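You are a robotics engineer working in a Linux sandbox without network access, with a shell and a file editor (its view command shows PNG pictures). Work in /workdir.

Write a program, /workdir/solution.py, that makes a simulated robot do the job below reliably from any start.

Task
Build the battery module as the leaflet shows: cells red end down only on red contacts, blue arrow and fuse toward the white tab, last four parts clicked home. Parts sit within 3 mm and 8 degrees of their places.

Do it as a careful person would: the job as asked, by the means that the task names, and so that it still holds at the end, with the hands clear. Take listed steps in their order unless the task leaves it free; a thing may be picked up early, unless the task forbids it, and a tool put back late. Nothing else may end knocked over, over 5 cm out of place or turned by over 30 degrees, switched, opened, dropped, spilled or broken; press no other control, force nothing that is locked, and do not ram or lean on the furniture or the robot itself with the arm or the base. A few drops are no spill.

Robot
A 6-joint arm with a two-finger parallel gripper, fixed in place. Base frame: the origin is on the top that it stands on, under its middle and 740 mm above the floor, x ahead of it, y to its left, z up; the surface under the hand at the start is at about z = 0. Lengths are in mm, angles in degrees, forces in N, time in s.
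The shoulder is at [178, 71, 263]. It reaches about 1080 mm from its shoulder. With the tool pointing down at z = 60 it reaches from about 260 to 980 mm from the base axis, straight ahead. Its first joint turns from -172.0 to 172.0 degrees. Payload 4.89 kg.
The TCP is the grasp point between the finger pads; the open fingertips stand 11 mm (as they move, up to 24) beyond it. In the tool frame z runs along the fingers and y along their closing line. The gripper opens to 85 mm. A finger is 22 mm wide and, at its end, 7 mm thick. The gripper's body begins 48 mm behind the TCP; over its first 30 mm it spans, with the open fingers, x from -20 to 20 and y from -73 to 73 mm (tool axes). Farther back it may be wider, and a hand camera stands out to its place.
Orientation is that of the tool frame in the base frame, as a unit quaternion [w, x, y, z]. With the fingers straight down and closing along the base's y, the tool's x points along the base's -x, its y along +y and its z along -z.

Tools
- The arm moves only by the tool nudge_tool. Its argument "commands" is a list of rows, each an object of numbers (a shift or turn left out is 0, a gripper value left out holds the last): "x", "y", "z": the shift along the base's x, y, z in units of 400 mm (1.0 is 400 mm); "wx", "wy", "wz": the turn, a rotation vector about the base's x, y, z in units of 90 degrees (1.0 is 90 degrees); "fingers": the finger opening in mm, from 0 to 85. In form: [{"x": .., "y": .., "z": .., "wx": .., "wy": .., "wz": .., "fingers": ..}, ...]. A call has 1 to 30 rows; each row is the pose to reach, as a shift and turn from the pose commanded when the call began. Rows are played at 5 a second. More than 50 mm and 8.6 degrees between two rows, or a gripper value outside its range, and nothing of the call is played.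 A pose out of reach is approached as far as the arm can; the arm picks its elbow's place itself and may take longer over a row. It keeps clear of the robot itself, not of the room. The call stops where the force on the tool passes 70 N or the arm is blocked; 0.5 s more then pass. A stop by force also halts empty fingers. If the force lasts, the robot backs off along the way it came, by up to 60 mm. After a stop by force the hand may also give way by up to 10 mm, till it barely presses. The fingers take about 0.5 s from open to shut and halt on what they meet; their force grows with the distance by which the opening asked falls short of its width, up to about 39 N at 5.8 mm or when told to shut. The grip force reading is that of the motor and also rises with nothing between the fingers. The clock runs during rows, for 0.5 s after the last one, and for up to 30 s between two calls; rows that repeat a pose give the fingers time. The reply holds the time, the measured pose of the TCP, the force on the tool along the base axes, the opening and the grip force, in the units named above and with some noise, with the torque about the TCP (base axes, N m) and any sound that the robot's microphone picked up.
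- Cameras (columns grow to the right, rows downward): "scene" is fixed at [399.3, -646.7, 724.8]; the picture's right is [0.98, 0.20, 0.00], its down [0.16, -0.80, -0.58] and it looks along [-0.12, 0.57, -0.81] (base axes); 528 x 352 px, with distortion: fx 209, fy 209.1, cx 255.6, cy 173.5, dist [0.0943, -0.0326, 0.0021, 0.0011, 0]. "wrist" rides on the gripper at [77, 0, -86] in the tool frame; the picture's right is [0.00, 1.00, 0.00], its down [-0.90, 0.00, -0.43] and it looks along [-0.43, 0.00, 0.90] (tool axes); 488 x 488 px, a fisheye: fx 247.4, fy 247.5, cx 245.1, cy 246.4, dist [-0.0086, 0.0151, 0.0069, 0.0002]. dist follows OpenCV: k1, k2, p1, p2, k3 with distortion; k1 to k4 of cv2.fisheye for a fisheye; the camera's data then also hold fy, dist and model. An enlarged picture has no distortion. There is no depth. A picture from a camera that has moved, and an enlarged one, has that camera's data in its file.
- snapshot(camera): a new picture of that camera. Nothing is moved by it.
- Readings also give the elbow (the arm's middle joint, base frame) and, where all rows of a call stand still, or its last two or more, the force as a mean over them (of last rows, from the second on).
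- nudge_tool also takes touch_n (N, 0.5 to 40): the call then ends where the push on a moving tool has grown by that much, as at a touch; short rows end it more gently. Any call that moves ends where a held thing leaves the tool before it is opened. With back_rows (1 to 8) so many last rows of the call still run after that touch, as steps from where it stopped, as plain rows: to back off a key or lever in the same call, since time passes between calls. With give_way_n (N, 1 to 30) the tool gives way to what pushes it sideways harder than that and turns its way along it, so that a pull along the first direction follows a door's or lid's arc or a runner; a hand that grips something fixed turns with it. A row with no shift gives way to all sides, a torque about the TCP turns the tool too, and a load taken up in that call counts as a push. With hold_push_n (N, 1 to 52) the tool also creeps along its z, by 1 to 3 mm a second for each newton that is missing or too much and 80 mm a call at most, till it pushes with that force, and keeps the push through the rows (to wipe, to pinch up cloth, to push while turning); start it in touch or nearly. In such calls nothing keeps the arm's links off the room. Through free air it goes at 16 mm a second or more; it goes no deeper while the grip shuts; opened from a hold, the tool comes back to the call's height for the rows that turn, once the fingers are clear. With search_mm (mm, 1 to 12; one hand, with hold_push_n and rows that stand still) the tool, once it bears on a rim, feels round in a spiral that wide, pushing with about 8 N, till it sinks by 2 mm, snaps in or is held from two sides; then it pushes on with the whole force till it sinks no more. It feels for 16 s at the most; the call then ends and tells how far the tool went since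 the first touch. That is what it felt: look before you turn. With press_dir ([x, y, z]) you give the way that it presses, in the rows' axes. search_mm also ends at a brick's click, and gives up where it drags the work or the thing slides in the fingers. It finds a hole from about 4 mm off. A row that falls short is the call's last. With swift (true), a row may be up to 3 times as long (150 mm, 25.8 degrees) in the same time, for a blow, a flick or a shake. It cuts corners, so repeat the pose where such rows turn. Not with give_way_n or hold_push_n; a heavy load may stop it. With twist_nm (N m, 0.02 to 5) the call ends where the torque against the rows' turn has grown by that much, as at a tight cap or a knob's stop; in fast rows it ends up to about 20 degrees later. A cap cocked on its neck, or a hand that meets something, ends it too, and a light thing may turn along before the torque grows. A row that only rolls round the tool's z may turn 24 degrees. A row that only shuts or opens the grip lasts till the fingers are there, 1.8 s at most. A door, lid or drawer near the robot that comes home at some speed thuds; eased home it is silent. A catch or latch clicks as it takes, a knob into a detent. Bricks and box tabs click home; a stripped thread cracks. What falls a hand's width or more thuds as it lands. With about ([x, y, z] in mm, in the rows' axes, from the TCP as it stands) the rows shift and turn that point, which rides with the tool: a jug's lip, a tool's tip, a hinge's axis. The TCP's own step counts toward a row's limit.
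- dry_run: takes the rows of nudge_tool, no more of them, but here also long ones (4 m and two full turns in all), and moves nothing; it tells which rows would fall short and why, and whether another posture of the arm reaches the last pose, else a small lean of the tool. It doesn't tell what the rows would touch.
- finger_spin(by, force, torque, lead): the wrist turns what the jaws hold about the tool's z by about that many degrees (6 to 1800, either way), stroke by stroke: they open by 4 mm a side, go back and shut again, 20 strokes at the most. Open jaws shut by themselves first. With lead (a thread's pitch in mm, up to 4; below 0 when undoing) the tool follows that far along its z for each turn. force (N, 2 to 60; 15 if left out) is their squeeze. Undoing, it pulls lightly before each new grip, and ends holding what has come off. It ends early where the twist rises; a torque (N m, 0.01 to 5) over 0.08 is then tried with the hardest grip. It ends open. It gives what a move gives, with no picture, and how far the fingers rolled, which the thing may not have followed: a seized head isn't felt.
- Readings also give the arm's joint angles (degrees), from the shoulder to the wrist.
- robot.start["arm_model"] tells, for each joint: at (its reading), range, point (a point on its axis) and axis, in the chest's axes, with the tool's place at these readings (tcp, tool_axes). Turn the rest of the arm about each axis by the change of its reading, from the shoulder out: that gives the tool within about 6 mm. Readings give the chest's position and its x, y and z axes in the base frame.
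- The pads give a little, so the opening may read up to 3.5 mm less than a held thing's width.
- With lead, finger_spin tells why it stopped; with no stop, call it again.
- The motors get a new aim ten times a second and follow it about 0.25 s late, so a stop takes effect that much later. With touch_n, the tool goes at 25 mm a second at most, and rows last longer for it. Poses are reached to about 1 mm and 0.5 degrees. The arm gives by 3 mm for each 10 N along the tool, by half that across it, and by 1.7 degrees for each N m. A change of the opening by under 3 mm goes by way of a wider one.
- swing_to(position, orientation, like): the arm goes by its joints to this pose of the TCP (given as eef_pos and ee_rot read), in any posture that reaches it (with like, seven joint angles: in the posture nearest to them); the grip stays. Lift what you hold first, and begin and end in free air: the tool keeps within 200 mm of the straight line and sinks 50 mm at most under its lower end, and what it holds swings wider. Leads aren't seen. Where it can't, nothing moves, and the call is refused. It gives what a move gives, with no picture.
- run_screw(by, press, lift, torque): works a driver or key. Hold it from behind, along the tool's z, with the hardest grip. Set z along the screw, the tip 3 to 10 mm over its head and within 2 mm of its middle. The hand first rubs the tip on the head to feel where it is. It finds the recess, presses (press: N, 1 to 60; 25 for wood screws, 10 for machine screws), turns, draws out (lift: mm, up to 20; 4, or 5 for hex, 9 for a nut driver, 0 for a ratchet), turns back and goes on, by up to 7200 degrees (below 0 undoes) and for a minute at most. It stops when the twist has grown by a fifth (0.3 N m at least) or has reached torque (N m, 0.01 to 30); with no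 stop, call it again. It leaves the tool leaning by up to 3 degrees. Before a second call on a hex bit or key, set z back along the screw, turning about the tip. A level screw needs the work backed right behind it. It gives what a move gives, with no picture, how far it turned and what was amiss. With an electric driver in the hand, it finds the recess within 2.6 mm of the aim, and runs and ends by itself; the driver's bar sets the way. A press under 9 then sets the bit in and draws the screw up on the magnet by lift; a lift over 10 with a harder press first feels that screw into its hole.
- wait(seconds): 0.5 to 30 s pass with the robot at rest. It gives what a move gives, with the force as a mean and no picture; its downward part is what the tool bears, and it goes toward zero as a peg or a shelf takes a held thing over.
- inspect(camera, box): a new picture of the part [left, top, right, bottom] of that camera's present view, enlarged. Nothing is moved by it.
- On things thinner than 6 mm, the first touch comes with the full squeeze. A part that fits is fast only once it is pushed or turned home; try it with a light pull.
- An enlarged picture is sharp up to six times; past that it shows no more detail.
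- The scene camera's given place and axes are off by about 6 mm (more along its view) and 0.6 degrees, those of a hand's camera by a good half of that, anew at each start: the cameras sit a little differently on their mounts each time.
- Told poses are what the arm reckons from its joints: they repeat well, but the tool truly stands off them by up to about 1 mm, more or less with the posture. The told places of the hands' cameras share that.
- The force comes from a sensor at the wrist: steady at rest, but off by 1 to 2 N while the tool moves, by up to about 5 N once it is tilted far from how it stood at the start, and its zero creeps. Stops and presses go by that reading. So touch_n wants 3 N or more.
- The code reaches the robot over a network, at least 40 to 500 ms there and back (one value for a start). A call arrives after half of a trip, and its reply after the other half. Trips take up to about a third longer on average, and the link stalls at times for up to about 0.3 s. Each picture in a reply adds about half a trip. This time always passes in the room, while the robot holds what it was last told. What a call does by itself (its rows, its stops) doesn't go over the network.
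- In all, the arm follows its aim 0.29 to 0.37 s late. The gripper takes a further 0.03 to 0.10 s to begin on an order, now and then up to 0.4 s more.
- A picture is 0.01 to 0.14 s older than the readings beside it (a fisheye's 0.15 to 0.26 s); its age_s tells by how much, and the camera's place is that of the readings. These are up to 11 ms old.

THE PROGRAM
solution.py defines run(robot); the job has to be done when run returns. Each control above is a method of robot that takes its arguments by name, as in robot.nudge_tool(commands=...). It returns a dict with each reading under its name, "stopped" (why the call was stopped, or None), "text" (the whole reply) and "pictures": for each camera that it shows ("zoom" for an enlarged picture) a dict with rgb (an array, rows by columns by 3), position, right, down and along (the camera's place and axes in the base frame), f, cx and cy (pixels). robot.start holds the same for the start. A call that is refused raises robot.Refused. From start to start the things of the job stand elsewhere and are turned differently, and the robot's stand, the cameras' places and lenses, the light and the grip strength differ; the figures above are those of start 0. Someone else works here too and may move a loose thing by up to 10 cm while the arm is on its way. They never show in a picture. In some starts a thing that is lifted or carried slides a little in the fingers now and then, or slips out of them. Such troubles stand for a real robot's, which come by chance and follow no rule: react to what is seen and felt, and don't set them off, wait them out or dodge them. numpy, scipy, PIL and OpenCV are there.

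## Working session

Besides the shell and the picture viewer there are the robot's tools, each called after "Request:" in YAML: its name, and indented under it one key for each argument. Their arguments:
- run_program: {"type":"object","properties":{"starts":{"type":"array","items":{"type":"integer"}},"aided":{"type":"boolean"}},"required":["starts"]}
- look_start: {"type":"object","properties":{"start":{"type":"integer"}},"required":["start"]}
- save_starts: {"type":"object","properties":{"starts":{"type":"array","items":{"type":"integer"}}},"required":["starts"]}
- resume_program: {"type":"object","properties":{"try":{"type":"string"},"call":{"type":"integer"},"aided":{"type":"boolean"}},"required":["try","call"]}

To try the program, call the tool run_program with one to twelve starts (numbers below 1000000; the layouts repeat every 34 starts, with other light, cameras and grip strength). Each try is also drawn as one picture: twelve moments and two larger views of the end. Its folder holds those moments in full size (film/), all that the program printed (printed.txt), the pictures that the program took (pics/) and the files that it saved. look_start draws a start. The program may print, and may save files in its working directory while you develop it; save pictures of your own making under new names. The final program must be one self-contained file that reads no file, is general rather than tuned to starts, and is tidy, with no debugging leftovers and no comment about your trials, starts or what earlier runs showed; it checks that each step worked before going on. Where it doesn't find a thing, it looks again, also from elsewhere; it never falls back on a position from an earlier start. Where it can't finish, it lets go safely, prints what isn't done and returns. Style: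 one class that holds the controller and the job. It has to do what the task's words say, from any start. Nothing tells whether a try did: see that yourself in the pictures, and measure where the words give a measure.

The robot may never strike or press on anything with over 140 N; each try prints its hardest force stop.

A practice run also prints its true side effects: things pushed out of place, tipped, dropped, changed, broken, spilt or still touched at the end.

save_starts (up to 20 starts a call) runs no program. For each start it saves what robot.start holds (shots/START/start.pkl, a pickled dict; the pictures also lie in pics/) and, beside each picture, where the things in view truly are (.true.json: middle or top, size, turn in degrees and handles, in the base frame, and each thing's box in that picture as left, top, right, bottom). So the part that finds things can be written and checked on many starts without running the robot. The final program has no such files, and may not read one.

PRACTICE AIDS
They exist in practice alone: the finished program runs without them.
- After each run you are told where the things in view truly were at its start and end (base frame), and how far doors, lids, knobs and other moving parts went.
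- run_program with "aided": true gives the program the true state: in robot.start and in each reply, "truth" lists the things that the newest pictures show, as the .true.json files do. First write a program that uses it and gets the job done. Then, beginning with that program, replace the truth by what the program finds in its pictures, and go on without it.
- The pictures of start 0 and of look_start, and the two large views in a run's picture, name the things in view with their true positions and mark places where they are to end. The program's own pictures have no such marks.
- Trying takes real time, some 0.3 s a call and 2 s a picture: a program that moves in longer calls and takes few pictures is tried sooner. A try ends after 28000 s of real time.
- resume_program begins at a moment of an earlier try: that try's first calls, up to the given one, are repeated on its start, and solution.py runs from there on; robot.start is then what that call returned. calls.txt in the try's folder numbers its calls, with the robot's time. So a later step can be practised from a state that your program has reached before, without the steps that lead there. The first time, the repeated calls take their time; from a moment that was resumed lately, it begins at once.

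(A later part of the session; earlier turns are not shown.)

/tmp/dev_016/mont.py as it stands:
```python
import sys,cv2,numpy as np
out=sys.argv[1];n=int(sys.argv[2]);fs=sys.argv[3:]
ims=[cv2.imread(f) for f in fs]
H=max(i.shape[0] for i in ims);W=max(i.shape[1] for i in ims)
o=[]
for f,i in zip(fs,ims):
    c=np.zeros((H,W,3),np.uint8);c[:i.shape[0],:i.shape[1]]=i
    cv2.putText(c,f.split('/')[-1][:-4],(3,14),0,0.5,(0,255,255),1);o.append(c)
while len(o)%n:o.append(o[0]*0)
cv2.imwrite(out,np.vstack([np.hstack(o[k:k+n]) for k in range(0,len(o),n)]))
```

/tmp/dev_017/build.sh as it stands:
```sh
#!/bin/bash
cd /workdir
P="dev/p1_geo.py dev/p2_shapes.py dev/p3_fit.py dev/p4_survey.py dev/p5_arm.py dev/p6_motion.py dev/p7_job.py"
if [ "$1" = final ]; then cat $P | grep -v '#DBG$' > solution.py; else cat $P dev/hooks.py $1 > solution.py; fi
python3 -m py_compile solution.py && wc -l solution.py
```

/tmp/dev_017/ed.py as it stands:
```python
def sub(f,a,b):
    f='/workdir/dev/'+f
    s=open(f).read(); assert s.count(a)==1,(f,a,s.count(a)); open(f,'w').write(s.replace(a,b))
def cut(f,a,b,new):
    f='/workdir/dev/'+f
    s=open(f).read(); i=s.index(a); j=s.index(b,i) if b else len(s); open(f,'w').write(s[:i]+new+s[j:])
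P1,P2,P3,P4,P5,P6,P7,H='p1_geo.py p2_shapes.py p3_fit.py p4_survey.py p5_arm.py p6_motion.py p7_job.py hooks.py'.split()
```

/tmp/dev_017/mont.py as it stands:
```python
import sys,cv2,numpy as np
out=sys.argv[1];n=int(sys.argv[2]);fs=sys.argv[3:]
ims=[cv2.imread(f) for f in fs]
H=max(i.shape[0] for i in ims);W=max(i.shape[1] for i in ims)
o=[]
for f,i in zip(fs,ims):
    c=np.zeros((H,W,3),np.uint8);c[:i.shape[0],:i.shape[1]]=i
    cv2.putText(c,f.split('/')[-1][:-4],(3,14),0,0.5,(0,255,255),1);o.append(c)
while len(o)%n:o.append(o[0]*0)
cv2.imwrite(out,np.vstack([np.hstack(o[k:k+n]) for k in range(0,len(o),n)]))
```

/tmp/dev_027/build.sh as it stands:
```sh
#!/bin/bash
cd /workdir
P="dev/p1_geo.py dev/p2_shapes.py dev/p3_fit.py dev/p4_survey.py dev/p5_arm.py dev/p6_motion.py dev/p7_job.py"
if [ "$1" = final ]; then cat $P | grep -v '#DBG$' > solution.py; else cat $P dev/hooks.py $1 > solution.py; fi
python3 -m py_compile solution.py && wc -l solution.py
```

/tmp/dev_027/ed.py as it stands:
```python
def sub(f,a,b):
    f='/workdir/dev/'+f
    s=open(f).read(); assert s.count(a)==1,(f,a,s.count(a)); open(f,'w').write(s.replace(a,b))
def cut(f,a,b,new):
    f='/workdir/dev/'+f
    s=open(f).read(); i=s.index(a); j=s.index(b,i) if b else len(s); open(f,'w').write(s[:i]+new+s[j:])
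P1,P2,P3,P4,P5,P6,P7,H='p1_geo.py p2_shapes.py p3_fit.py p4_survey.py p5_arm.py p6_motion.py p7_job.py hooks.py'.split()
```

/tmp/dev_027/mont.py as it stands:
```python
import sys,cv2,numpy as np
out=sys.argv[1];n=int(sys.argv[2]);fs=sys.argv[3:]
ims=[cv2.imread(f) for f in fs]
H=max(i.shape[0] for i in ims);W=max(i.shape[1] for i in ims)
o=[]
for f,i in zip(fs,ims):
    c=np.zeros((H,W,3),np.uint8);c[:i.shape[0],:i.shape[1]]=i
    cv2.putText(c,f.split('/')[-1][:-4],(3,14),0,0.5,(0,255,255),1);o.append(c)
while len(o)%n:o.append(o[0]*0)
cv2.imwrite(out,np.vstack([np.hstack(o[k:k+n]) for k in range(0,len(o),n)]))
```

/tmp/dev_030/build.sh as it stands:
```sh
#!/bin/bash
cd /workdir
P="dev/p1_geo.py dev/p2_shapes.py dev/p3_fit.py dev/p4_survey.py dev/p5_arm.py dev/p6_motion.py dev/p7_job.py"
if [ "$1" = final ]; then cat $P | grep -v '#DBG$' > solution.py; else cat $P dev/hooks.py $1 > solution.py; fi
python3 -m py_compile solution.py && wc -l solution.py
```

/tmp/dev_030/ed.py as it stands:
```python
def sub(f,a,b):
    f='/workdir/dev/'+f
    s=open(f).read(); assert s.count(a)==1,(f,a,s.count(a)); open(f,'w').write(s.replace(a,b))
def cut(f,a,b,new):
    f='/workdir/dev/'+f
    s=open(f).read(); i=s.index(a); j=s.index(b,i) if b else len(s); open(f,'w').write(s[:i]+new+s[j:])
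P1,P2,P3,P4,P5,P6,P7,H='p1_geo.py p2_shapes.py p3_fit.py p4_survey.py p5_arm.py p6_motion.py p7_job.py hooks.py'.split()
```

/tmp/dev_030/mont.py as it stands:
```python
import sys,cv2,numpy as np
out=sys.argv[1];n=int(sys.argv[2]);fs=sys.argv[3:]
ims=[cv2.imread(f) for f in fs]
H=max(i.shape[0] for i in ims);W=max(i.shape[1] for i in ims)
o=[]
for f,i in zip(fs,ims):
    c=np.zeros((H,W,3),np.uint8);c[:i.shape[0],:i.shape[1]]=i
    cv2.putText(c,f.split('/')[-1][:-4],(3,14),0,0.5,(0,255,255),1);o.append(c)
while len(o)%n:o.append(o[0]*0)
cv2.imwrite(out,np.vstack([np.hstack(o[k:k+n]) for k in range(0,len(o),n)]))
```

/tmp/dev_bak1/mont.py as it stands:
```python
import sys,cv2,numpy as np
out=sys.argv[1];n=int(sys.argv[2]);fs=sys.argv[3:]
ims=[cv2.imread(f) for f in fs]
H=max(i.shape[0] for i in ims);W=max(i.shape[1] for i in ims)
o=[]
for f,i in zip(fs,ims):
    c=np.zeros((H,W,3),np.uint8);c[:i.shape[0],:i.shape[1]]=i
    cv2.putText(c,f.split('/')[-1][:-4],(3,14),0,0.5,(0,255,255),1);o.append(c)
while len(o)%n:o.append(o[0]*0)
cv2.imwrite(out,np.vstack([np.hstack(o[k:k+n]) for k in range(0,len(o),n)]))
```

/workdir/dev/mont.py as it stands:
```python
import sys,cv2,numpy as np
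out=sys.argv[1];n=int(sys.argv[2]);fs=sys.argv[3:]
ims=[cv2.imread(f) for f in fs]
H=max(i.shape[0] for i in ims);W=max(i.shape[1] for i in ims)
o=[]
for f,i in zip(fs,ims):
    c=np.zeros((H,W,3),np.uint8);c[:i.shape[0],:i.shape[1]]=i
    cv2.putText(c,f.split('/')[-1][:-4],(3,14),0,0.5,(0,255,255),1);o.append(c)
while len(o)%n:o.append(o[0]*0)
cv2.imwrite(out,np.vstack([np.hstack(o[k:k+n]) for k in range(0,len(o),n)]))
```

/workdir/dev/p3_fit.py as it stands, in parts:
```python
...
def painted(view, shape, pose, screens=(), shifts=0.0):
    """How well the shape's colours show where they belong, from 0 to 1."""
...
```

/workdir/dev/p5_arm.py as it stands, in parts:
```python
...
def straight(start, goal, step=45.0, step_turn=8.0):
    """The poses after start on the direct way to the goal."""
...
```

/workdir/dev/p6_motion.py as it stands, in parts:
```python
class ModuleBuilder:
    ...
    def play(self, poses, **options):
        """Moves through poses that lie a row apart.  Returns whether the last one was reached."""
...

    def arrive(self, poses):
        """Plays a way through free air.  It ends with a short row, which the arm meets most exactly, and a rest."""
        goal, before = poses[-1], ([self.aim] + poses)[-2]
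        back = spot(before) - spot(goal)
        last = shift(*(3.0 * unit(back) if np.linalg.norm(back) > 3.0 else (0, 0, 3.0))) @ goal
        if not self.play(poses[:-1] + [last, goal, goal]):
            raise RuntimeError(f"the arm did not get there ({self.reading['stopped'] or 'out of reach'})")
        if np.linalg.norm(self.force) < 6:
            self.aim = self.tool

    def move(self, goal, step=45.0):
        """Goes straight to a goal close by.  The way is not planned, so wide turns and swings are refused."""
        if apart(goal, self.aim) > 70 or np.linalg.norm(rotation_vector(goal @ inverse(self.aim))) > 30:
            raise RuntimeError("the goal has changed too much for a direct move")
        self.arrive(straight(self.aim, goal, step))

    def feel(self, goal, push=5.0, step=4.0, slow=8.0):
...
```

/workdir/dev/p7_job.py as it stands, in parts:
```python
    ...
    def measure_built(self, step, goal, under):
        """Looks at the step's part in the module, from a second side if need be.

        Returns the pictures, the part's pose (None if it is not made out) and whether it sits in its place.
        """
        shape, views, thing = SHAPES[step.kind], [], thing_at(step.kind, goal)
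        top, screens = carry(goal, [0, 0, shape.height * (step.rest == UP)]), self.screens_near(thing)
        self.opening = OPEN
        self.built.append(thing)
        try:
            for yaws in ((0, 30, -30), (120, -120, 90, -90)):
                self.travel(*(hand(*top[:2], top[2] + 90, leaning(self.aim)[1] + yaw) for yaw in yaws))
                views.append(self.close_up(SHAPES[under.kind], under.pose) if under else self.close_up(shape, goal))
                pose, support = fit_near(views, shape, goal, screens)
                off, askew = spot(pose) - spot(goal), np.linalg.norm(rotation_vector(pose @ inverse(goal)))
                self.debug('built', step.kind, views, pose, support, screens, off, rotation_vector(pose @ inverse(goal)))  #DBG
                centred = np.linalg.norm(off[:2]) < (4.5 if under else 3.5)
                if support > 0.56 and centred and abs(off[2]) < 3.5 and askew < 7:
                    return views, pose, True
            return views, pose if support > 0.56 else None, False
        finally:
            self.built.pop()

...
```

```bash
cd /workdir && grep " built fuse" runs/028_start*/log.txt runs/031_start*/log.txt | cut -c6-170; grep -h " built case\| built sleeve" runs/028_start*/log.txt runs/031_start*/log.txt | awk '{print $5,$6}' | sort | awk '{a[$1]=a[$1]" "$2} END{for(k in a)print k,a[k]}'
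```

```text
028_start172/log.txt:DBG 69 t708 built fuse 0.96 [ 503.7 -284.7  133.9] tilt 0.2 [0.4 0.4 2.5] [-0.2 -0.   0.1] | true-est [-0.7 -1.3 -1.9] tilt 0 yaw -180.0
028_start174/log.txt:DBG 63 t616 built fuse 0.97 [ 501.8 -288.6  133.6] tilt 0.3 [ 0.4 -0.4  2.6] [ 0.2 -0.2  0.3] | true-est [-0.8  0.6 -0.6] tilt 1 yaw 180.0
028_start177/log.txt:DBG 64 t789 built fuse 0.96 [ 502.2 -286.6  133.2] tilt 1.0 [ 0.7 -0.8  2.1] [ 1.  -0.4  0.4] | true-est [-0.2  0.6 -1.2] tilt 1 yaw 1.0
028_start178/log.txt:DBG 69 t813 built fuse 0.96 [ 287.7 -600.9  133.7] tilt 0.1 [-0.8  1.1  1.9] [ 0.  -0.   0.3] | true-est [-0.7 -0.1 -1.7] tilt 1 yaw -90.0
028_start180/log.txt:DBG 63 t682 built fuse 0.95 [ 547.9 -287.7  133.6] tilt 0.5 [-0.6 -0.5  2.6] [-0.3 -0.4 -0.2] | true-est [ 1.1 -0.3 -0.6] tilt 1 yaw 179.0
028_start182/log.txt:DBG 66 t748 built fuse 0.96 [ 451.7 -289.3  132.7] tilt 1.0 [ 0.6 -1.1  1.7] [1.  0.2 0.1] | true-est [-0.7  1.3 -0.7] tilt 1 yaw -1.0
028_start183/log.txt:DBG 64 t722 built fuse 0.94 [ 501.  -184.8  134.1] tilt 0.3 [-0.1 -0.2  2.5] [-0.1 -0.3  0.5] | true-est [-0.  -1.2 -1.1] tilt 1 yaw 180.0
028_start185/log.txt:DBG 66 t636 built fuse 0.97 [ 499.9 -287.9  133.7] tilt 0.4 [-0.6 -1.3  1.9] [0.3 0.3 0.4] | true-est [ 0.1  0.9 -0.7] tilt 1 yaw 0.0
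028_start188/log.txt:DBG 68 t628 built fuse 0.96 [ 450.3 -284.5  133.7] tilt 0.7 [ 0.1 -0.3  2.5] [-0.7 -0.3 -0.3] | true-est [ 0.7 -1.5 -1.7] tilt 0 yaw 179.0
028_start189/log.txt:DBG 68 t742 built fuse 0.95 [ 549.8 -289.1  133.1] tilt 0.6 [ 0.2 -1.2  2.2] [ 0.6 -0.1  0.5] | true-est [ 0.2  1.1 -1.1] tilt 0 yaw 0.0
028_start190/log.txt:DBG 69 t654 built fuse 0.96 [ 450.8 -286.2  133.9] tilt 0.3 [ 0.3 -0.2  2.1] [0.2 0.2 0. ] | true-est [ 0.2 -0.8 -0.9] tilt 1 yaw -179.0
028_start195/log.txt:DBG 63 t687 built fuse 0.95 [ 548.3 -237.4  134. ] tilt 0.3 [-0.3  0.   2. ] [-0.2  0.1  0. ] | true-est [ 0.7  0.4 -1. ] tilt 0 yaw -1.0
031_start170/log.txt:DBG 69 t746 built fuse 0.95 [ 453.4 -233.3  133.7] tilt 0.6 [0.1 1.3 2.4] [-0.6  0.  -0.2] | true-est [-1.4 -1.7 -1.7] tilt 0 yaw 180.0
031_start196/log.txt:DBG 69 t737 built fuse 0.95 [ 497.7 -285.9  133.6] tilt 0.5 [-0.5  0.8  2.7] [-0.4 -0.3 -0.1] | true-est [ 1.3 -1.1 -1.6] tilt 0 yaw 179.0
031_start201/log.txt:DBG 66 t762 built fuse 0.96 [ 501.3 -284.9  133.8] tilt 0.2 [1.  0.5 2.6] [-0.1  0.1  0.1] | true-est [-0.3 -2.1 -1.8] tilt 1 yaw -179.0
031_start202/log.txt:DBG 66 t713 built fuse 0.96 [ 603.8 -237.2  133.3] tilt 0.4 [ 0.9 -0.5  1.8] [ 0.4 -0.1 -0.2] | true-est [-0.8  1.2 -1.3] tilt 0 yaw 0.0
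031_start203/log.txt:DBG 65 t644 built fuse 0.88 [ 500.4 -284.1  136.1] tilt 0.1 [-1.   2.6  5. ] [-0.1  0.  -0.2] | true-est [-0.4 -1.9 -3.1] tilt 0 yaw 0.0
031_start203/log.txt:DBG 66 t649 built fuse 0.92 [ 500.4 -285.4  132.9] tilt 0.1 [-1.   1.4  1.8] [ 0.1 -0.  -0.1] | true-est [-0.4 -0.6  0.1] tilt 0 yaw 0.0
031_start205/log.txt:DBG 65 t661 built fuse 0.96 [ 292.7 -487.   134. ] tilt 0.6 [ 0.2 -0.4  2.6] [-0.5  0.1 -0. ] | true-est [-0.7  0.  -2. ] tilt 0 yaw -44.0
031_start206/log.txt:DBG 62 t773 built fuse 0.96 [ 502.6 -286.9  133.9] tilt 0.5 [ 0.8 -0.2  2.5] [-0.5 -0.  -0.1] | true-est [-0.6 -0.1 -0.9] tilt 0 yaw -180.0
031_start207/log.txt:DBG 77 t880 built fuse 0.96 [ 596.1 -236.2  134.2] tilt 0.5 [-0.2  1.1  2.3] [-0.5 -0.1  0.2] | true-est [ 1.9 -0.8 -1.2] tilt 0 yaw -179.0
031_start208/log.txt:DBG 63 t704 built fuse 0.95 [ 502.1 -285.   133.6] tilt 0.6 [0.4 0.7 2.5] [-0.6 -0.1 -0.5] | true-est [-1.1  0.  -0.6] tilt 0 yaw 180.0
031_start209/log.txt:DBG 63 t574 built fuse 0.48 [ 501.2 -288.9  131.5] tilt 1.7 [-0.8 -2.5  0.6] [-1.6 -0.2  0. ] | true-est [  14.8  290.9 -126.5] tilt 90 yaw 30.0
031_start209/log.txt:DBG 64 t579 built fuse 0.40 [ 501.2 -288.8  131.5] tilt 1.4 [-0.8 -2.3  0.6] [-1.3 -0.4 -0. ] | true-est [  14.8  290.8 -126.5] tilt 90 yaw 30.0
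031_start209/log.txt:DBG 68 t643 built fuse 0.95 [ 503.3 -287.5  132.9] tilt 1.1 [ 1.4 -0.4  2.1] [ 0.9 -0.7  1. ] | true-est [-1.3  0.5 -0.9] tilt 1 yaw 1.0
031_start210/log.txt:DBG 66 t681 built fuse 0.97 [ 549.2 -239.5  133.8] tilt 1.1 [-1.2 -0.7  2.6] [-1.   0.3 -0. ] | true-est [-0.2  1.5 -0.8] tilt 1 yaw 0.0
031_start211/log.txt:DBG 66 t697 built fuse 0.95 [ 498.5 -287.2  133.6] tilt 0.3 [-0.1  0.1  2.6] [-0.2 -0.1 -0.4] | true-est [ 0.5  0.2 -0.6] tilt 0 yaw -2.0
case  0.67 0.68 0.70 0.70 0.70 0.71 0.71 0.73 0.73 0.73 0.73 0.74 0.74 0.75 0.75 0.75 0.76 0.76 0.77 0.77 0.77 0.78 0.78 0.78
sleeve  0.68 0.72 0.72 0.73 0.73 0.73 0.75 0.75 0.76 0.76 0.77 0.77 0.77 0.78 0.78 0.78 0.78 0.79 0.79 0.79 0.80 0.82 0.84 0.87
```

```bash
cd /workdir && cat > /tmp/e3.py <<'EOF'
exec(open('/workdir/dev/ed.py').read())
sub(P6, '''    def arrive(self, poses):
''', '''    def arrive(self, poses, **options):
''')
sub(P6, '''        if not self.play(poses[:-1] + [last, goal, goal]):''', '''        if not self.play(poses[:-1] + [last, goal, goal], **options):''')
sub(P6, '''        """Goes straight to a goal close by.  The way is not planned, so wide turns and swings are refused."""
''', '''        """Goes straight to a goal close by.  The way is not planned, so wide turns and swings are refused.

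        A held part may slide and so reach further than is known: it is lowered with a stop at a touch.
        """
''')
sub(P6, '''        self.arrive(straight(self.aim, goal, step))
''', '''        lowering = self.held and goal[2, 3] < self.aim[2, 3] - 5
        self.arrive(straight(self.aim, goal, step), **({"touch_n": 8.0} if lowering else {}))
''')
sub(P7, '''                centred = np.linalg.norm(off[:2]) < (4.5 if under else 3.5)
                if support > 0.56 and centred and abs(off[2]) < 3.5 and askew < 7:
                    return views, pose, True
            return views, pose if support > 0.56 else None, False
''', '''                seen = support > 0.56 and (not step.click or painted(views[-1], shape, pose, screens) > 0.2)
                if seen and np.linalg.norm(off[:2]) < (4.5 if under else 3.5) and abs(off[2]) < 3.5 and askew < 7:
                    return views, pose, True
            return views, pose if seen else None, False
''')
EOF
python3 /tmp/e3.py && dev/build.sh && cat dev/resume.py
```

```text
1892 solution.py

def restored(robot, folder, step):
    robot.start = {**robot.start, 'pictures': robot.snapshot(camera='wrist')['pictures']}
    self = ModuleBuilder(robot)
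    aim = self.aim
    vars(self).update(pickle.load(open(f'/workdir/runs/{folder}/state{step:02d}.pkl', 'rb')))
    self.aim, self.steps = aim, list(STEPS[step:])
    self.set_up = self.survey
    return self
```

```bash
cd /workdir && python3 dev/mont.py /tmp/m.png 3 runs/031_start170/d058.jpg runs/031_start202/d062.jpg runs/031_start208/d063.jpg runs/031_start209/d063.jpg runs/031_start208/d021.jpg runs/031_start203/d065.jpg && echo ok
```

```text
ok
```

View /tmp/m.png

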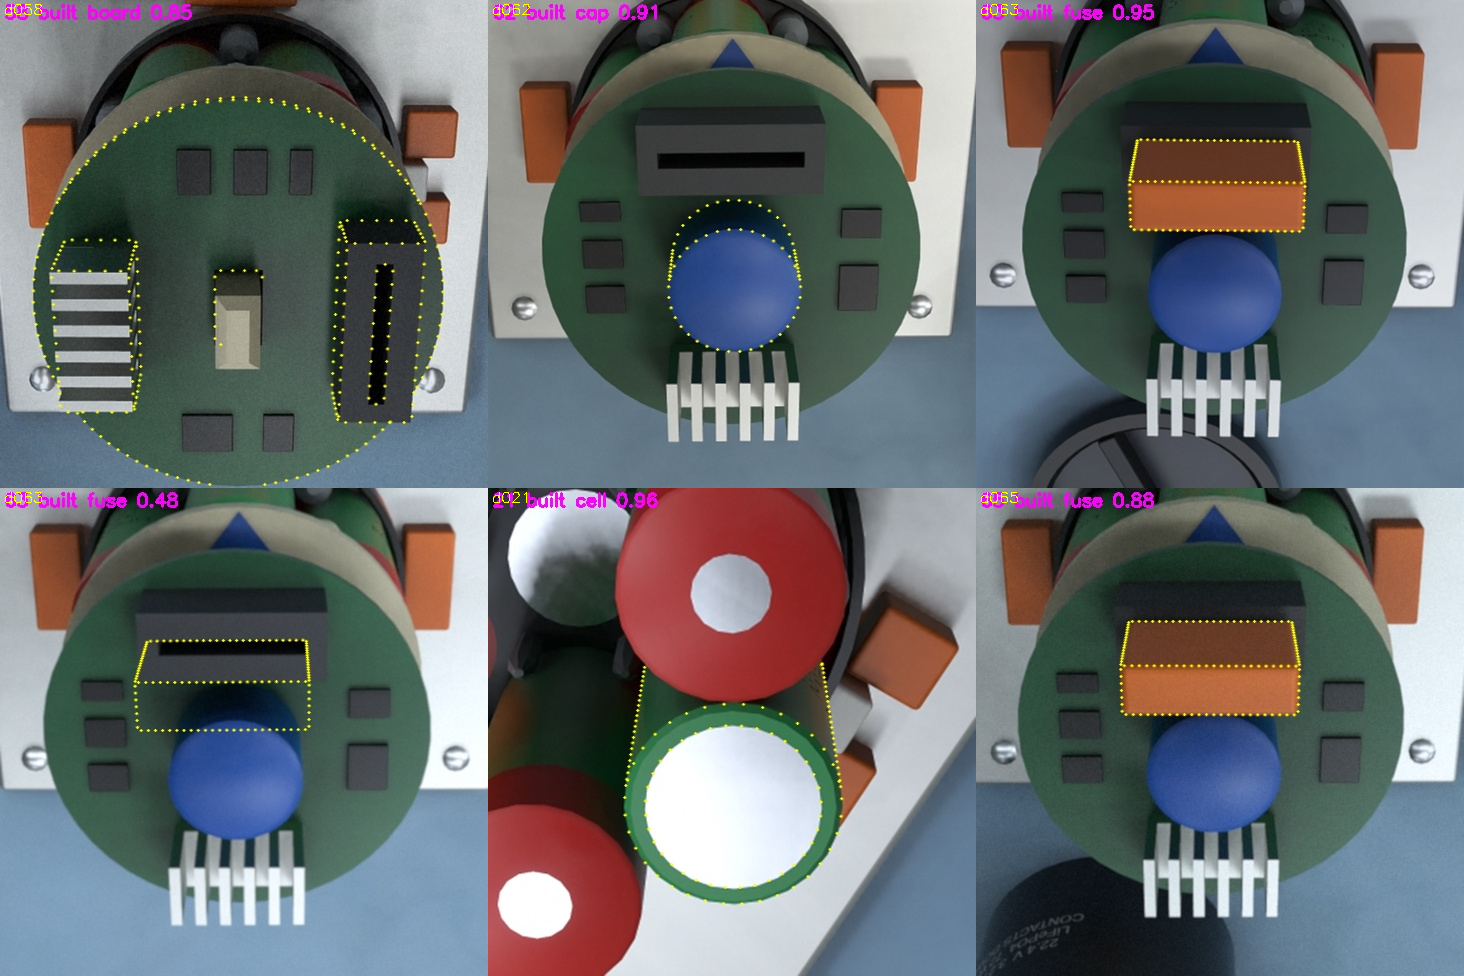

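```bash
cd /workdir && cat > /tmp/e4.py <<'EOF'
exec(open('/workdir/dev/ed.py').read())
sub(P7, '''                seen = support > 0.56 and (not step.click or painted(views[-1], shape, pose, screens) > 0.2)
''', '''                colourless = step.click and painted(views[-1], shape, pose, screens) < 0.2
                seen = support > (0.8 if colourless else 0.56)
''')
EOF
python3 /tmp/e4.py && dev/build.sh
```

```text
1893 solution.py
```

Request:
run_program:
  starts: [212,213,214,215,216,217,218,219,220,221,222,223]
  aided: true

```text
start 212: the program ran to its end; ended at 1021 s after 589 calls; force stops 0; side effects: none; picture: runs/032_start212/film.png
truly, at the start (base frame, mm): green battery cell middle [383.0, -191.0, 33.0], turned 17.0 degrees; green battery cell middle [384.0, -343.0, 33.0], turned 19.0 degrees; green battery cell middle [269.0, -383.0, 39.0], turned -101.0 degrees; green battery cell middle [397.0, -676.0, 33.0], turned 81.0 degrees; green battery cell middle [219.0, -277.0, 39.0], turned -175.0 degrees; green battery cell middle [212.0, -360.0, 39.0], turned -32.0 degrees; green battery cell middle [214.0, -411.0, 39.0], turned -9.0 degrees; bus plate middle [69.0, -682.0, 27.0], turned 2.0 degrees; spacer sleeve middle [246.0, -782.0, 13.0], turned -148.0 degrees; guard board middle [206.0, -927.0, 10.0], turned -36.0 degrees; retainer cap middle [133.0, -610.0, 9.0], turned 104.0 degrees; orange fuse middle [430.0, -731.0, 5.0], turned 32.0 degrees; module case middle [418.0, -458.0, 68.0], turned -4.0 degrees; module lid middle [435.0, -850.0, 7.0], turned -112.0 degrees; cell rack middle [240.0, -358.0, 9.0], turned -87.0 degrees; module leaflet middle [655.0, -557.0, 133.0], turned -98.0 degrees
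truly, at the end (base frame, mm): module case middle [310.0, -600.0, 92.0], turned -28.0 degrees; module lid middle [311.0, -600.0, 162.0], turned -119.0 degrees; contact base middle [307.0, -600.0, 22.0], turned -90.0 degrees; board rest middle [360.0, -750.0, 5.0], turned -90.0 degrees; fuse block middle [295.0, -855.0, 9.0], turned -90.0 degrees; cell rack middle [240.0, -358.0, 9.0], turned -87.0 degrees; module leaflet middle [655.0, -557.0, 133.0], turned -98.0 degrees
Trouble: the case is not where it was seen. @ 816.4
Trouble: the lid is not where it was seen. @ 891.0
Trouble: the lid is not where it was seen. @ 918.3
The module is built. @ 1016.0

start 213: the program ran to its end; ended at 964 s after 664 calls; force stops 0; side effects: none; picture: runs/032_start213/film.png
truly, at the start (base frame, mm): green battery cell middle [857.0, -283.0, 33.0], turned -94.0 degrees; green battery cell middle [713.0, -249.0, 39.0], turned 144.0 degrees; green battery cell middle [661.0, -250.0, 39.0], turned 167.0 degrees; green battery cell middle [550.0, -262.0, 17.0], turned 84.0 degrees; green battery cell middle [799.0, -133.0, 13.0], turned 166.0 degrees; green battery cell middle [686.0, -193.0, 39.0], turned -124.0 degrees; green battery cell middle [531.0, -59.0, 33.0], turned 29.0 degrees; bus plate middle [447.0, -111.0, 27.0], turned -77.0 degrees; spacer sleeve middle [227.0, -82.0, 13.0], turned -34.0 degrees; guard board middle [427.0, -409.0, 10.0], turned -54.0 degrees; retainer cap middle [228.0, -148.0, 9.0], turned 120.0 degrees; orange fuse middle [312.0, -151.0, 5.0], turned 0.0 degrees; module case middle [692.0, -422.0, 68.0], turned -114.0 degrees; module lid middle [128.0, -353.0, 7.0], turned 74.0 degrees; module leaflet middle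 [393.0, -597.0, 133.0], turned 179.0 degrees; board rest middle [300.0, -310.0, 5.0], turned 180.0 degrees
truly, at the end (base frame, mm): module case middle [450.0, -260.0, 92.0], turned -117.0 degrees; module lid middle [450.0, -260.0, 161.0], turned 90.0 degrees; contact base middle [450.0, -256.0, 22.0], turned -180.0 degrees; board rest middle [300.0, -310.0, 5.0], turned 180.0 degrees; cell rack middle [689.0, -221.0, 9.0], turned -179.0 degrees; fuse block middle [195.0, -245.0, 9.0], turned 180.0 degrees; module leaflet middle [393.0, -597.0, 133.0], turned 179.0 degrees
Trouble: the cell has left the fingers. @ 147.1
Trouble: the cell has left the fingers. @ 259.8
Trouble: the cell has left the fingers. @ 434.0
Trouble: the cell does not sit in its place. @ 456.7
Trouble: the lid has left the fingers. @ 891.5
The module is built. @ 959.8

start 214: the program ran to its end; ended at 688 s after 486 calls; force stops 0; side effects: none; picture: runs/032_start214/film.png
truly, at the start (base frame, mm): green battery cell middle [908.0, -218.0, 33.0], turned -102.0 degrees; green battery cell middle [787.0, -275.0, 39.0], turned 154.0 degrees; green battery cell middle [736.0, -284.0, 39.0], turned 177.0 degrees; green battery cell middle [654.0, -453.0, 33.0], turned 30.0 degrees; green battery cell middle [802.0, -215.0, 39.0], turned -137.0 degrees; green battery cell middle [751.0, -225.0, 39.0], turned -114.0 degrees; green battery cell middle [700.0, -234.0, 39.0], turned -91.0 degrees; bus plate middle [341.0, -145.0, 27.0], turned 159.0 degrees; spacer sleeve middle [410.0, -463.0, 13.0], turned 46.0 degrees; guard board middle [418.0, -349.0, 19.0], turned -109.0 degrees; retainer cap middle [517.0, -85.0, 9.0], turned 10.0 degrees; orange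 fuse middle [332.0, -422.0, 5.0], turned 137.0 degrees; module case middle [767.0, -420.0, 68.0], turned -115.0 degrees; module lid middle [152.0, -410.0, 7.0], turned -30.0 degrees; fuse block middle [295.0, -295.0, 9.0], turned 180.0 degrees; board rest middle [400.0, -360.0, 5.0], turned 180.0 degrees
truly, at the end (base frame, mm): module case middle [550.0, -310.0, 92.0], turned -114.0 degrees; module lid middle [550.0, -310.0, 162.0], turned 91.0 degrees; contact base middle [550.0, -307.0, 22.0], turned -180.0 degrees; board rest middle [400.0, -360.0, 5.0], turned 180.0 degrees; cell rack middle [756.0, -252.0, 9.0], turned -169.0 degrees; fuse block middle [295.0, -295.0, 9.0], turned 180.0 degrees; module leaflet middle [513.0, -643.0, 133.0], turned 175.0 degrees
The module is built. @ 683.6

start 215: the program ran to its end; ended at 749 s after 525 calls; force stops 0; side effects: none; picture: runs/032_start215/film.png
truly, at the start (base frame, mm): green battery cell middle [851.0, -292.0, 33.0], turned -119.0 degrees; green battery cell middle [826.0, -203.0, 39.0], turned 143.0 degrees; green battery cell middle [774.0, -203.0, 39.0], turned 166.0 degrees; green battery cell middle [533.0, -332.0, 33.0], turned -74.0 degrees; green battery cell middle [813.0, -19.0, 33.0], turned 121.0 degrees; green battery cell middle [800.0, -147.0, 39.0], turned -125.0 degrees; green battery cell middle [706.0, -278.0, 33.0], turned -106.0 degrees; bus plate middle [417.0, -92.0, 27.0], turned -37.0 degrees; spacer sleeve middle [406.0, -394.0, 13.0], turned -69.0 degrees; guard board middle [608.0, -29.0, 10.0], turned -152.0 degrees; retainer cap middle [482.0, -403.0, 9.0], turned 93.0 degrees; orange fuse middle [315.0, -131.0, 5.0], turned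 102.0 degrees; module case middle [749.0, -377.0, 68.0], turned 86.0 degrees; module lid middle [180.0, -168.0, 7.0], turned -8.0 degrees; module leaflet middle [595.0, -548.0, 133.0], turned -177.0 degrees; board rest middle [400.0, -260.0, 5.0], turned 180.0 degrees
truly, at the end (base frame, mm): module case middle [551.0, -210.0, 92.0], turned 80.0 degrees; module lid middle [551.0, -210.0, 161.0], turned 90.0 degrees; contact base middle [551.0, -207.0, 22.0], turned 180.0 degrees; board rest middle [400.0, -260.0, 5.0], turned 180.0 degrees; cell rack middle [800.0, -175.0, 9.0], turned -180.0 degrees; fuse block middle [295.0, -195.0, 9.0], turned 180.0 degrees; module leaflet middle [595.0, -548.0, 133.0], turned -177.0 degrees
The module is built. @ 745.2

start 216: the program ran to its end; ended at 750 s after 523 calls; force stops 0; side effects: none; picture: runs/032_start216/film.png
truly, at the start (base frame, mm): green battery cell middle [740.0, -397.0, 33.0], turned 18.0 degrees; green battery cell middle [689.0, -260.0, 39.0], turned 118.0 degrees; green battery cell middle [642.0, -238.0, 39.0], turned 141.0 degrees; green battery cell middle [419.0, -444.0, 33.0], turned -169.0 degrees; green battery cell middle [875.0, -314.0, 33.0], turned -50.0 degrees; green battery cell middle [689.0, -198.0, 39.0], turned -150.0 degrees; green battery cell middle [496.0, -179.0, 33.0], turned 164.0 degrees; bus plate middle [357.0, -171.0, 27.0], turned -169.0 degrees; spacer sleeve middle [317.0, -275.0, 13.0], turned -76.0 degrees; guard board middle [305.0, -463.0, 10.0], turned -94.0 degrees; retainer cap middle [231.0, -493.0, 9.0], turned 115.0 degrees; orange fuse middle [68.0, -365.0, 5.0], turned -105.0 degrees; module case middle [611.0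, -445.0, 68.0], turned 45.0 degrees; module lid middle [173.0, -411.0, 7.0], turned 177.0 degrees; contact base middle [450.0, -306.0, 22.0], turned 180.0 degrees; board rest middle [300.0, -360.0, 5.0], turned 180.0 degrees
truly, at the end (base frame, mm): module case middle [450.0, -311.0, 92.0], turned 42.0 degrees; module lid middle [450.0, -310.0, 161.0], turned -89.0 degrees; contact base middle [450.0, -307.0, 22.0], turned -180.0 degrees; board rest middle [300.0, -360.0, 5.0], turned 180.0 degrees; cell rack middle [677.0, -223.0, 9.0], turned 155.0 degrees; fuse block middle [195.0, -295.0, 9.0], turned 180.0 degrees; module leaflet middle [413.0, -638.0, 133.0], turned 180.0 degrees
The module is built. @ 746.1

start 217: the program ran to its end; ended at 675 s after 502 calls; force stops 0; side effects: none; picture: runs/032_start217/film.png
truly, at the start (base frame, mm): green battery cell middle [915.0, -280.0, 33.0], turned -93.0 degrees; green battery cell middle [812.0, -200.0, 39.0], turned 139.0 degrees; green battery cell middle [644.0, -260.0, 33.0], turned -167.0 degrees; green battery cell middle [532.0, -320.0, 33.0], turned 74.0 degrees; green battery cell middle [841.0, -146.0, 39.0], turned -152.0 degrees; green battery cell middle [789.0, -142.0, 39.0], turned -129.0 degrees; green battery cell middle [631.0, 3.0, 33.0], turned 171.0 degrees; bus plate middle [357.0, -93.0, 27.0], turned 178.0 degrees; spacer sleeve middle [560.0, -16.0, 13.0], turned 48.0 degrees; guard board middle [409.0, -357.0, 10.0], turned 2.0 degrees; retainer cap middle [303.0, -386.0, 9.0], turned -66.0 degrees; orange fuse middle [239.0, -271.0, 5.0], turned 94.0 degrees; module case middle [783.0, -355.0, 68.0], turned -91.0 degrees; module lid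 middle [121.0, -384.0, 7.0], turned -53.0 degrees; module leaflet middle [535.0, -529.0, 133.0], turned -178.0 degrees; board rest middle [350.0, -260.0, 5.0], turned 180.0 degrees
truly, at the end (base frame, mm): module case middle [500.0, -211.0, 92.0], turned -94.0 degrees; module lid middle [500.0, -210.0, 161.0], turned 89.0 degrees; contact base middle [500.0, -207.0, 22.0], turned 180.0 degrees; board rest middle [350.0, -260.0, 5.0], turned 180.0 degrees; module leaflet middle [535.0, -529.0, 133.0], turned -178.0 degrees; fuse block middle [245.0, -195.0, 9.0], turned 180.0 degrees; cell rack middle [788.0, -170.0, 9.0], turned 176.0 degrees
The module is built. @ 671.5

start 218: the program ran to its end; ended at 867 s after 603 calls; force stops 0; side effects: none; picture: runs/032_start218/film.png
truly, at the start (base frame, mm): green battery cell middle [798.0, -241.0, 33.0], turned 157.0 degrees; green battery cell middle [676.0, -303.0, 39.0], turned 143.0 degrees; green battery cell middle [644.0, -382.0, 33.0], turned -24.0 degrees; green battery cell middle [523.0, -323.0, 33.0], turned 153.0 degrees; green battery cell middle [702.0, -247.0, 39.0], turned -148.0 degrees; green battery cell middle [554.0, -99.0, 33.0], turned -22.0 degrees; green battery cell middle [493.0, -139.0, 33.0], turned 95.0 degrees; bus plate middle [351.0, -137.0, 27.0], turned 28.0 degrees; spacer sleeve middle [234.0, -246.0, 13.0], turned 37.0 degrees; guard board middle [248.0, -359.0, 16.0], turned 34.0 degrees; retainer cap middle [48.0, -517.0, 9.0], turned -51.0 degrees; orange fuse middle [55.0, -241.0, 5.0], turned 158.0 degrees; module case middle [541.0, -413.0, 68.0], turned -158.0 degrees; module lid middle [48.0, -392.0, 7.0], turned -168.0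 degrees; contact base middle [400.0, -306.0, 22.0], turned 180.0 degrees; board rest middle [206.0, -375.0, 5.0], turned 177.0 degrees
truly, at the end (base frame, mm): module case middle [400.0, -310.0, 92.0], turned -157.0 degrees; module lid middle [400.0, -310.0, 161.0], turned -90.0 degrees; contact base middle [400.0, -307.0, 22.0], turned -180.0 degrees; board rest middle [205.0, -374.0, 5.0], turned 178.0 degrees; module leaflet middle [486.0, -606.0, 133.0], turned 173.0 degrees; fuse block middle [145.0, -295.0, 9.0], turned 180.0 degrees; cell rack middle [650.0, -275.0, 9.0], turned -180.0 degrees
Trouble: the fingers met something on the way to the fuse. @ 636.2
The module is built. @ 863.1

start 219: the program ran to its end; ended at 774 s after 546 calls; force stops 0; side effects: none; picture: runs/032_start219/film.png
truly, at the start (base frame, mm): green battery cell middle [846.0, -451.0, 33.0], turned -177.0 degrees; green battery cell middle [758.0, -359.0, 33.0], turned -77.0 degrees; green battery cell middle [637.0, -368.0, 33.0], turned -15.0 degrees; green battery cell middle [571.0, -474.0, 33.0], turned 10.0 degrees; green battery cell middle [829.0, -185.0, 39.0], turned -128.0 degrees; green battery cell middle [780.0, -202.0, 39.0], turned -105.0 degrees; green battery cell middle [694.0, -206.0, 39.0], turned 24.0 degrees; bus plate middle [509.0, -149.0, 27.0], turned -149.0 degrees; spacer sleeve middle [350.0, -278.0, 13.0], turned -135.0 degrees; guard board middle [374.0, -96.0, 10.0], turned 0.0 degrees; retainer cap middle [390.0, -472.0, 9.0], turned -30.0 degrees; orange fuse middle [73.0, -382.0, 5.0], turned -84.0 degrees; module case middle [738.0, -527.0, 68.0], turned 65.0 degrees; module lid middle [203.0,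 -391.0, 7.0], turned 113.0 degrees; fuse block middle [245.0, -295.0, 9.0], turned 180.0 degrees; board rest middle [350.0, -360.0, 5.0], turned 180.0 degrees
truly, at the end (base frame, mm): module case middle [501.0, -310.0, 92.0], turned 65.0 degrees; module lid middle [501.0, -310.0, 161.0], turned 90.0 degrees; contact base middle [501.0, -306.0, 22.0], turned 180.0 degrees; board rest middle [350.0, -360.0, 5.0], turned 180.0 degrees; fuse block middle [245.0, -295.0, 9.0], turned 180.0 degrees; module leaflet middle [427.0, -647.0, 133.0], turned 172.0 degrees; cell rack middle [789.0, -228.0, 9.0], turned -160.0 degrees
Trouble: the fingers missed the board. @ 499.9
The module is built. @ 770.3

start 220: the program ran to its end; ended at 803 s after 547 calls; force stops 0; side effects: none; picture: runs/032_start220/film.png
truly, at the start (base frame, mm): green battery cell middle [184.0, -360.0, 33.0], turned -28.0 degrees; green battery cell middle [364.0, -284.0, 39.0], turned -33.0 degrees; green battery cell middle [416.0, -280.0, 39.0], turned -10.0 degrees; green battery cell middle [632.0, -153.0, 33.0], turned -87.0 degrees; green battery cell middle [342.0, -342.0, 39.0], turned 36.0 degrees; green battery cell middle [429.0, -509.0, 33.0], turned -164.0 degrees; green battery cell middle [407.0, -412.0, 33.0], turned -114.0 degrees; bus plate middle [762.0, -385.0, 27.0], turned 42.0 degrees; spacer sleeve middle [871.0, -119.0, 13.0], turned -89.0 degrees; guard board middle [973.0, -286.0, 10.0], turned -93.0 degrees; retainer cap middle [859.0, -381.0, 9.0], turned 51.0 degrees; orange fuse middle [835.0, -255.0, 7.0], turned -156.0 degrees; module case middle [425.0, -149.0, 68.0], turned 85.0 degrees; module lid middle [769.0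, -141.0, 7.0], turned -179.0 degrees; contact base middle [600.0, -294.0, 22.0], turned 0.0 degrees; cell rack middle [392.0, -310.0, 9.0], turned 4.0 degrees
truly, at the end (base frame, mm): module case middle [601.0, -291.0, 92.0], turned 81.0 degrees; module lid middle [601.0, -291.0, 161.0], turned 90.0 degrees; contact base middle [601.0, -295.0, 22.0], turned 0.0 degrees; board rest middle [750.0, -240.0, 5.0], turned 0.0 degrees; cell rack middle [392.0, -310.0, 9.0], turned 4.0 degrees; fuse block middle [873.0, -254.0, 9.0], turned -13.0 degrees; module leaflet middle [727.0, 42.0, 133.0], turned 6.0 degrees
Trouble: the fingers missed the board. @ 517.2
The module is built. @ 798.9

start 221: the program ran to its end; ended at 837 s after 557 calls; force stops 0; side effects: none; picture: runs/032_start221/film.png
truly, at the start (base frame, mm): green battery cell middle [969.0, -346.0, 33.0], turned 103.0 degrees; green battery cell middle [843.0, -228.0, 39.0], turned 147.0 degrees; green battery cell middle [791.0, -232.0, 39.0], turned 170.0 degrees; green battery cell middle [555.0, -394.0, 33.0], turned -143.0 degrees; green battery cell middle [866.0, -171.0, 39.0], turned -144.0 degrees; green battery cell middle [814.0, -174.0, 39.0], turned -121.0 degrees; green battery cell middle [740.0, -75.0, 33.0], turned 82.0 degrees; bus plate middle [578.0, -92.0, 27.0], turned -29.0 degrees; spacer sleeve middle [589.0, -457.0, 13.0], turned -90.0 degrees; guard board middle [354.0, -55.0, 10.0], turned 110.0 degrees; retainer cap middle [479.0, -125.0, 9.0], turned 165.0 degrees; orange fuse middle [368.0, -145.0, 5.0], turned -123.0 degrees; module case middle [757.0, -382.0, 68.0], turned 155.0 degrees; module lid middle [182.0, -315.0, 7.0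], turned 129.0 degrees
truly, at the end (base frame, mm): module case middle [550.0, -260.0, 92.0], turned 146.0 degrees; module lid middle [550.0, -260.0, 161.0], turned -105.0 degrees; contact base middle [550.0, -256.0, 22.0], turned -180.0 degrees; board rest middle [400.0, -310.0, 5.0], turned 180.0 degrees; fuse block middle [295.0, -245.0, 9.0], turned 180.0 degrees; cell rack middle [815.0, -202.0, 9.0], turned -176.0 degrees; module leaflet middle [559.0, -614.0, 133.0], turned 176.0 degrees
The module is built. @ 833.2

start 222: the program ran to its end; ended at 779 s after 516 calls; force stops 0; side effects: none; picture: runs/032_start222/film.png
truly, at the start (base frame, mm): green battery cell middle [852.0, -413.0, 33.0], turned -130.0 degrees; green battery cell middle [733.0, -300.0, 39.0], turned 145.0 degrees; green battery cell middle [681.0, -302.0, 39.0], turned 168.0 degrees; green battery cell middle [410.0, -470.0, 33.0], turned 166.0 degrees; green battery cell middle [719.0, -120.0, 33.0], turned 124.0 degrees; green battery cell middle [695.0, -178.0, 13.0], turned 178.0 degrees; green battery cell middle [605.0, -144.0, 33.0], turned 1.0 degrees; bus plate middle [283.0, -233.0, 27.0], turned -169.0 degrees; spacer sleeve middle [53.0, -294.0, 13.0], turned -69.0 degrees; guard board middle [450.0, -117.0, 10.0], turned -3.0 degrees; retainer cap middle [75.0, -456.0, 9.0], turned 148.0 degrees; orange fuse middle [347.0, -414.0, 5.0], turned 180.0 degrees; module case middle [691.0, -413.0, 68.0], turned 170.0 degrees; module lid middle [155.0, -484.0, 7.0], turned -3.0 degrees; board rest middle [300.0, -360.0, 5.0], turned 180.0 degrees; module leaflet middle [450.0, -649.0, 133.0], turned -170.0 degrees
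truly, at the end (base frame, mm): module case middle [450.0, -310.0, 92.0], turned 153.0 degrees; module lid middle [450.0, -311.0, 162.0], turned 75.0 degrees; contact base middle [450.0, -307.0, 22.0], turned -180.0 degrees; board rest middle [300.0, -360.0, 5.0], turned 180.0 degrees; fuse block middle [195.0, -295.0, 9.0], turned 180.0 degrees; module leaflet middle [450.0, -649.0, 133.0], turned -170.0 degrees; cell rack middle [706.0, -273.0, 9.0], turned -178.0 degrees
The module is built. @ 774.7

start 223: the program ran to its end; ended at 800 s after 552 calls; force stops 0; side effects: none; picture: runs/032_start223/film.png
truly, at the start (base frame, mm): green battery cell middle [924.0, -397.0, 33.0], turned -172.0 degrees; green battery cell middle [789.0, -222.0, 39.0], turned 122.0 degrees; green battery cell middle [539.0, -450.0, 33.0], turned -15.0 degrees; green battery cell middle [513.0, -417.0, 13.0], turned 176.0 degrees; green battery cell middle [833.0, -179.0, 39.0], turned -169.0 degrees; green battery cell middle [784.0, -161.0, 39.0], turned -146.0 degrees; green battery cell middle [622.0, -142.0, 33.0], turned -67.0 degrees; bus plate middle [517.0, -136.0, 27.0], turned -11.0 degrees; spacer sleeve middle [420.0, -176.0, 13.0], turned -166.0 degrees; guard board middle [362.0, -426.0, 15.0], turned 106.0 degrees; retainer cap middle [520.0, -501.0, 9.0], turned -55.0 degrees; orange fuse middle [295.0, -168.0, 5.0], turned -75.0 degrees; module case middle [663.0, -456.0, 68.0], turned -104.0 degrees; module lid middle [150.0, -375.0, 7.0], turned -78.0 degrees; fuse block middle [295.0, -295.0, 9.0], turned 180.0 degrees; board rest middle [408.0, -380.0, 5.0], turned 172.0 degrees
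truly, at the end (base frame, mm): module case middle [550.0, -310.0, 92.0], turned -104.0 degrees; module lid middle [550.0, -310.0, 161.0], turned -91.0 degrees; contact base middle [550.0, -307.0, 22.0], turned 180.0 degrees; board rest middle [408.0, -380.0, 5.0], turned 172.0 degrees; fuse block middle [295.0, -295.0, 9.0], turned 180.0 degrees; cell rack middle [775.0, -187.0, 9.0], turned 160.0 degrees; module leaflet middle [623.0, -638.0, 133.0], turned -178.0 degrees
Trouble: the cell has left the fingers. @ 116.1
The module is built. @ 795.6
```

```bash
cd /workdir && for s in 212 218 219 220; do echo == $s; grep -n -B5 -A7 "Trouble" runs/032_start$s/log.txt | grep -v creep | cut -c1-190 | head -40; done
```

```text
== 212
176-DBG 69 t812 built fuse 0.96 [ 287.8 -602.4  134.1] tilt 0.3 [0.2 0.3 2.1] [ 0.1 -0.3  0.9] | true-est [ 0.2  0.4 -1.1] tilt 0 yaw -89.0
177-DBG under board 0.78 [ 0.5  0.5 -0.2] [  2.3  -1.7 111.2] 0.1
178-DBG STEP 12 case t 812.5
179-DBG 70 t816 locate case 0.04 [ 405.2 -443.    68. ] tilt 0.0 [0.04] | true-est [-17.2  25.    0. ] tilt 0 yaw -4.0
180:Trouble: the case is not where it was seen.
181-DBG stock [] missing {}
182-DBG STEP 12 case t 828.8
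183-DBG 71 t836 locate case 0.67 [ 389.1 -418.5   68. ] tilt 0.0 [0.67] | true-est [-1.1  0.5  0. ] tilt 0 yaw -4.0
184-DBG grip case lean 0 room 3.0 suits True open 17
185-DBG 72 t840 locate case 0.51 [ 388.8 -418.1   68. ] tilt 0.0 [0.51] | true-est [-0.8  0.1  0. ] tilt 0 yaw -4.0
186-DBG squeeze gap 3.3 F [ 0.6 -0.6 -0.2] off [-0.2 -0.4 -0.1]
187-DBG 73 t852 in hand case 0.59 [ 311.7 -601.   236.9] tilt 0.3 [-1.4 -0.1  0.6] [-0.1 -0.1  0.1] | true-est [-0.7  0.   0.1] tilt 0 yaw -29.0
--
195-DBG heard: snap 3 nudge_tool
197-DBG 74 t887 built case 0.80 [ 310.6 -600.8   93.1] tilt 0.1 [-0.1 -0.4  1.1] [ 0.1 -0.1 -1.2] | true-est [-0.6  0.8 -1.1] tilt 0 yaw -28.0
198-DBG STEP 13 lid t 887.1
199-DBG 75 t891 locate lid 0.26 [ 436.  -850.4   -1.2] tilt 5.4 [0.23] | true-est [-1.   0.4  8.2] tilt 0 yaw -112.0
200:Trouble: the lid is not where it was seen.
201-DBG stock [] missing {}
202-DBG STEP 13 lid t 911.2
203-DBG 76 t918 locate lid 0.26 [ 430.  -850.3    7. ] tilt 0.0 [0.26] | true-est [5.  0.3 0. ] tilt 0 yaw -112.0
204:Trouble: the lid is not where it was seen.
205-DBG stock [] missing {}
206-DBG STEP 13 lid t 939.4
207-DBG 77 t946 locate lid 0.91 [ 435.4 -850.     7. ] tilt 0.0 [0.91] | true-est [-0.4 -0.   0. ] tilt 0 yaw -112.0
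208-DBG grip lid lean -25 room 1.33 suits False open 19.6
209-DBG 78 t950 locate lid 0.88 [ 435.6 -850.1    7. ] tilt 0.0 [0.88] | true-est [-0.6  0.1  0. ] tilt 0 yaw -112.0
210-DBG squeeze gap 5.9 F [ 1.2 -0.3 -0.3] off [-0.2  0.   0.1]
211-DBG 79 t965 in hand lid 0.89 [ 132.3 -601.7   51.9] tilt 0.4 [-0.4 -1.3 -0. ] [0.2 0.1 0.2] | true-est [-0.3  0.7  0.1] tilt 0 yaw -135.0
== 218
144-DBG STEP 11 fuse t 624.1
145-DBG 66 t630 locate fuse 0.83 [  54.5 -242.1    6.3] tilt 84.5 [0.8] | true-est [ 0.5  1.1 -1.3] tilt 90 yaw 158.0
146-DBG grip fuse lean -25 room 0.89 suits False open 56
147-DBG 67 t632 locate fuse 0.82 [  54.2 -241.9    4.5] tilt 90.0 [0.82] | true-est [0.8 0.9 0.5] tilt 90 yaw 158.0
148-DBG reply 636.2 [  61.3 -247.7   38.9] [ 0.4 -0.6  0.1] 56.4 ["out of reach, approached as far as the arm can: row 7 (row 7: the arm would meet the robot's body; short by 4."]
149:Trouble: the fingers met something on the way to the fuse.
150-DBG stock [] missing {}
151-DBG STEP 11 fuse t 648.5
152-DBG 68 t656 locate fuse 0.81 [  54.4 -242.     4.5] tilt 90.0 [0.81] | true-est [0.6 1.  0.5] tilt 90 yaw 158.0
153-DBG grip fuse lean -45 room 1.19 suits False open 56
154-DBG 69 t658 locate fuse 0.86 [  54.3 -242.     4.5] tilt 90.0 [0.86] | true-est [0.7 1.  0.5] tilt 90 yaw 158.0
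155-DBG squeeze gap 35.5 F [ 1.2 -1.4  0.4] off [-0.6  0.  -0.2]
156-DBG 70 t686 locate fuse 0.94 [ 494.4 -134.1    4.5] tilt 90.0 [0.94] | true-est [1.6 0.1 0.5] tilt 90 yaw -128.0
== 219
104-DBG STEP 9 board t 484.3
105-DBG 52 t487 locate board 0.82 [374.5 -96.6  10. ] tilt 0.0 [0.82] | true-est [-0.5  0.6  0. ] tilt 0 yaw 0.0
106-DBG grip board lean 0 room 3.0 suits True open 23
107-DBG 53 t490 locate board 0.78 [374.6 -96.8  10. ] tilt 0.0 [0.78] | true-est [-0.6  0.8  0. ] tilt 0 yaw 0.0
108-DBG missed gap 0.0 [ 0.1 -0.1  0.6]
109:Trouble: the fingers missed the board.
110-DBG stock [] missing {}
111-DBG STEP 9 board t 511.9
112-DBG 54 t518 locate board 0.86 [421.4 -11.7  10. ] tilt 0.0 [0.86] | true-est [-0.4  0.7  0. ] tilt 0 yaw 0.0
113-DBG grip board lean 0 room 3.0 suits True open 47.4
114-DBG 55 t521 locate board 0.87 [421.4 -11.7  10. ] tilt 0.0 [0.87] | true-est [-0.4  0.7  0. ] tilt 0 yaw 0.0
115-DBG squeeze gap 34.0 F [ 0.2 -0.2  0.1] off [-0.2 -0.   0.4]
116-DBG 56 t536 in hand board 0.83 [ 502.  -314.1  152.6] tilt 0.5 [ 1.7 -0.5  0. ] [-0.1 -0.4  0. ] | true-est [-0.   1.1  0.4] tilt 0 yaw 180.0
== 220
104-DBG STEP 9 board t 499.9
105-DBG 52 t504 locate board 0.90 [ 973.9 -287.    10. ] tilt 0.0 [0.9] | true-est [-0.9  1.   0. ] tilt 0 yaw -93.0
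106-DBG grip board lean 25 room 3.0 suits False open 23
107-DBG 53 t508 locate board 0.84 [ 973.7 -287.    10. ] tilt 0.0 [0.84] | true-est [-0.7  1.   0. ] tilt 0 yaw -93.0
108-DBG missed gap 0.0 [-1.3 -1.6 -0.9]
109:Trouble: the fingers missed the board.
110-DBG stock [] missing {}
111-DBG STEP 9 board t 530.8
112-DBG 54 t538 locate board 0.88 [ 937.8 -336.5   10. ] tilt 0.0 [0.88] | true-est [-0.8  1.5  0. ] tilt 0 yaw -98.0
113-DBG grip board lean 0 room 3.0 suits True open 23
114-DBG 55 t541 locate board 0.85 [ 937.7 -336.4   10. ] tilt 0.0 [0.85] | true-est [-0.7  1.4  0. ] tilt 0 yaw -98.0
115-DBG squeeze gap 13.1 F [-0.5 -0.2  0.6] off [-0.4  0.1 -0.2]
116-DBG 56 t559 in hand board 0.70 [ 599.8 -293.8  153.1] tilt 0.3 [-0.9  1.  -0. ] [-0.1  0.1 -0.1] | true-est [-0.8  0.8 -0.1] tilt 0 yaw 0.0
```

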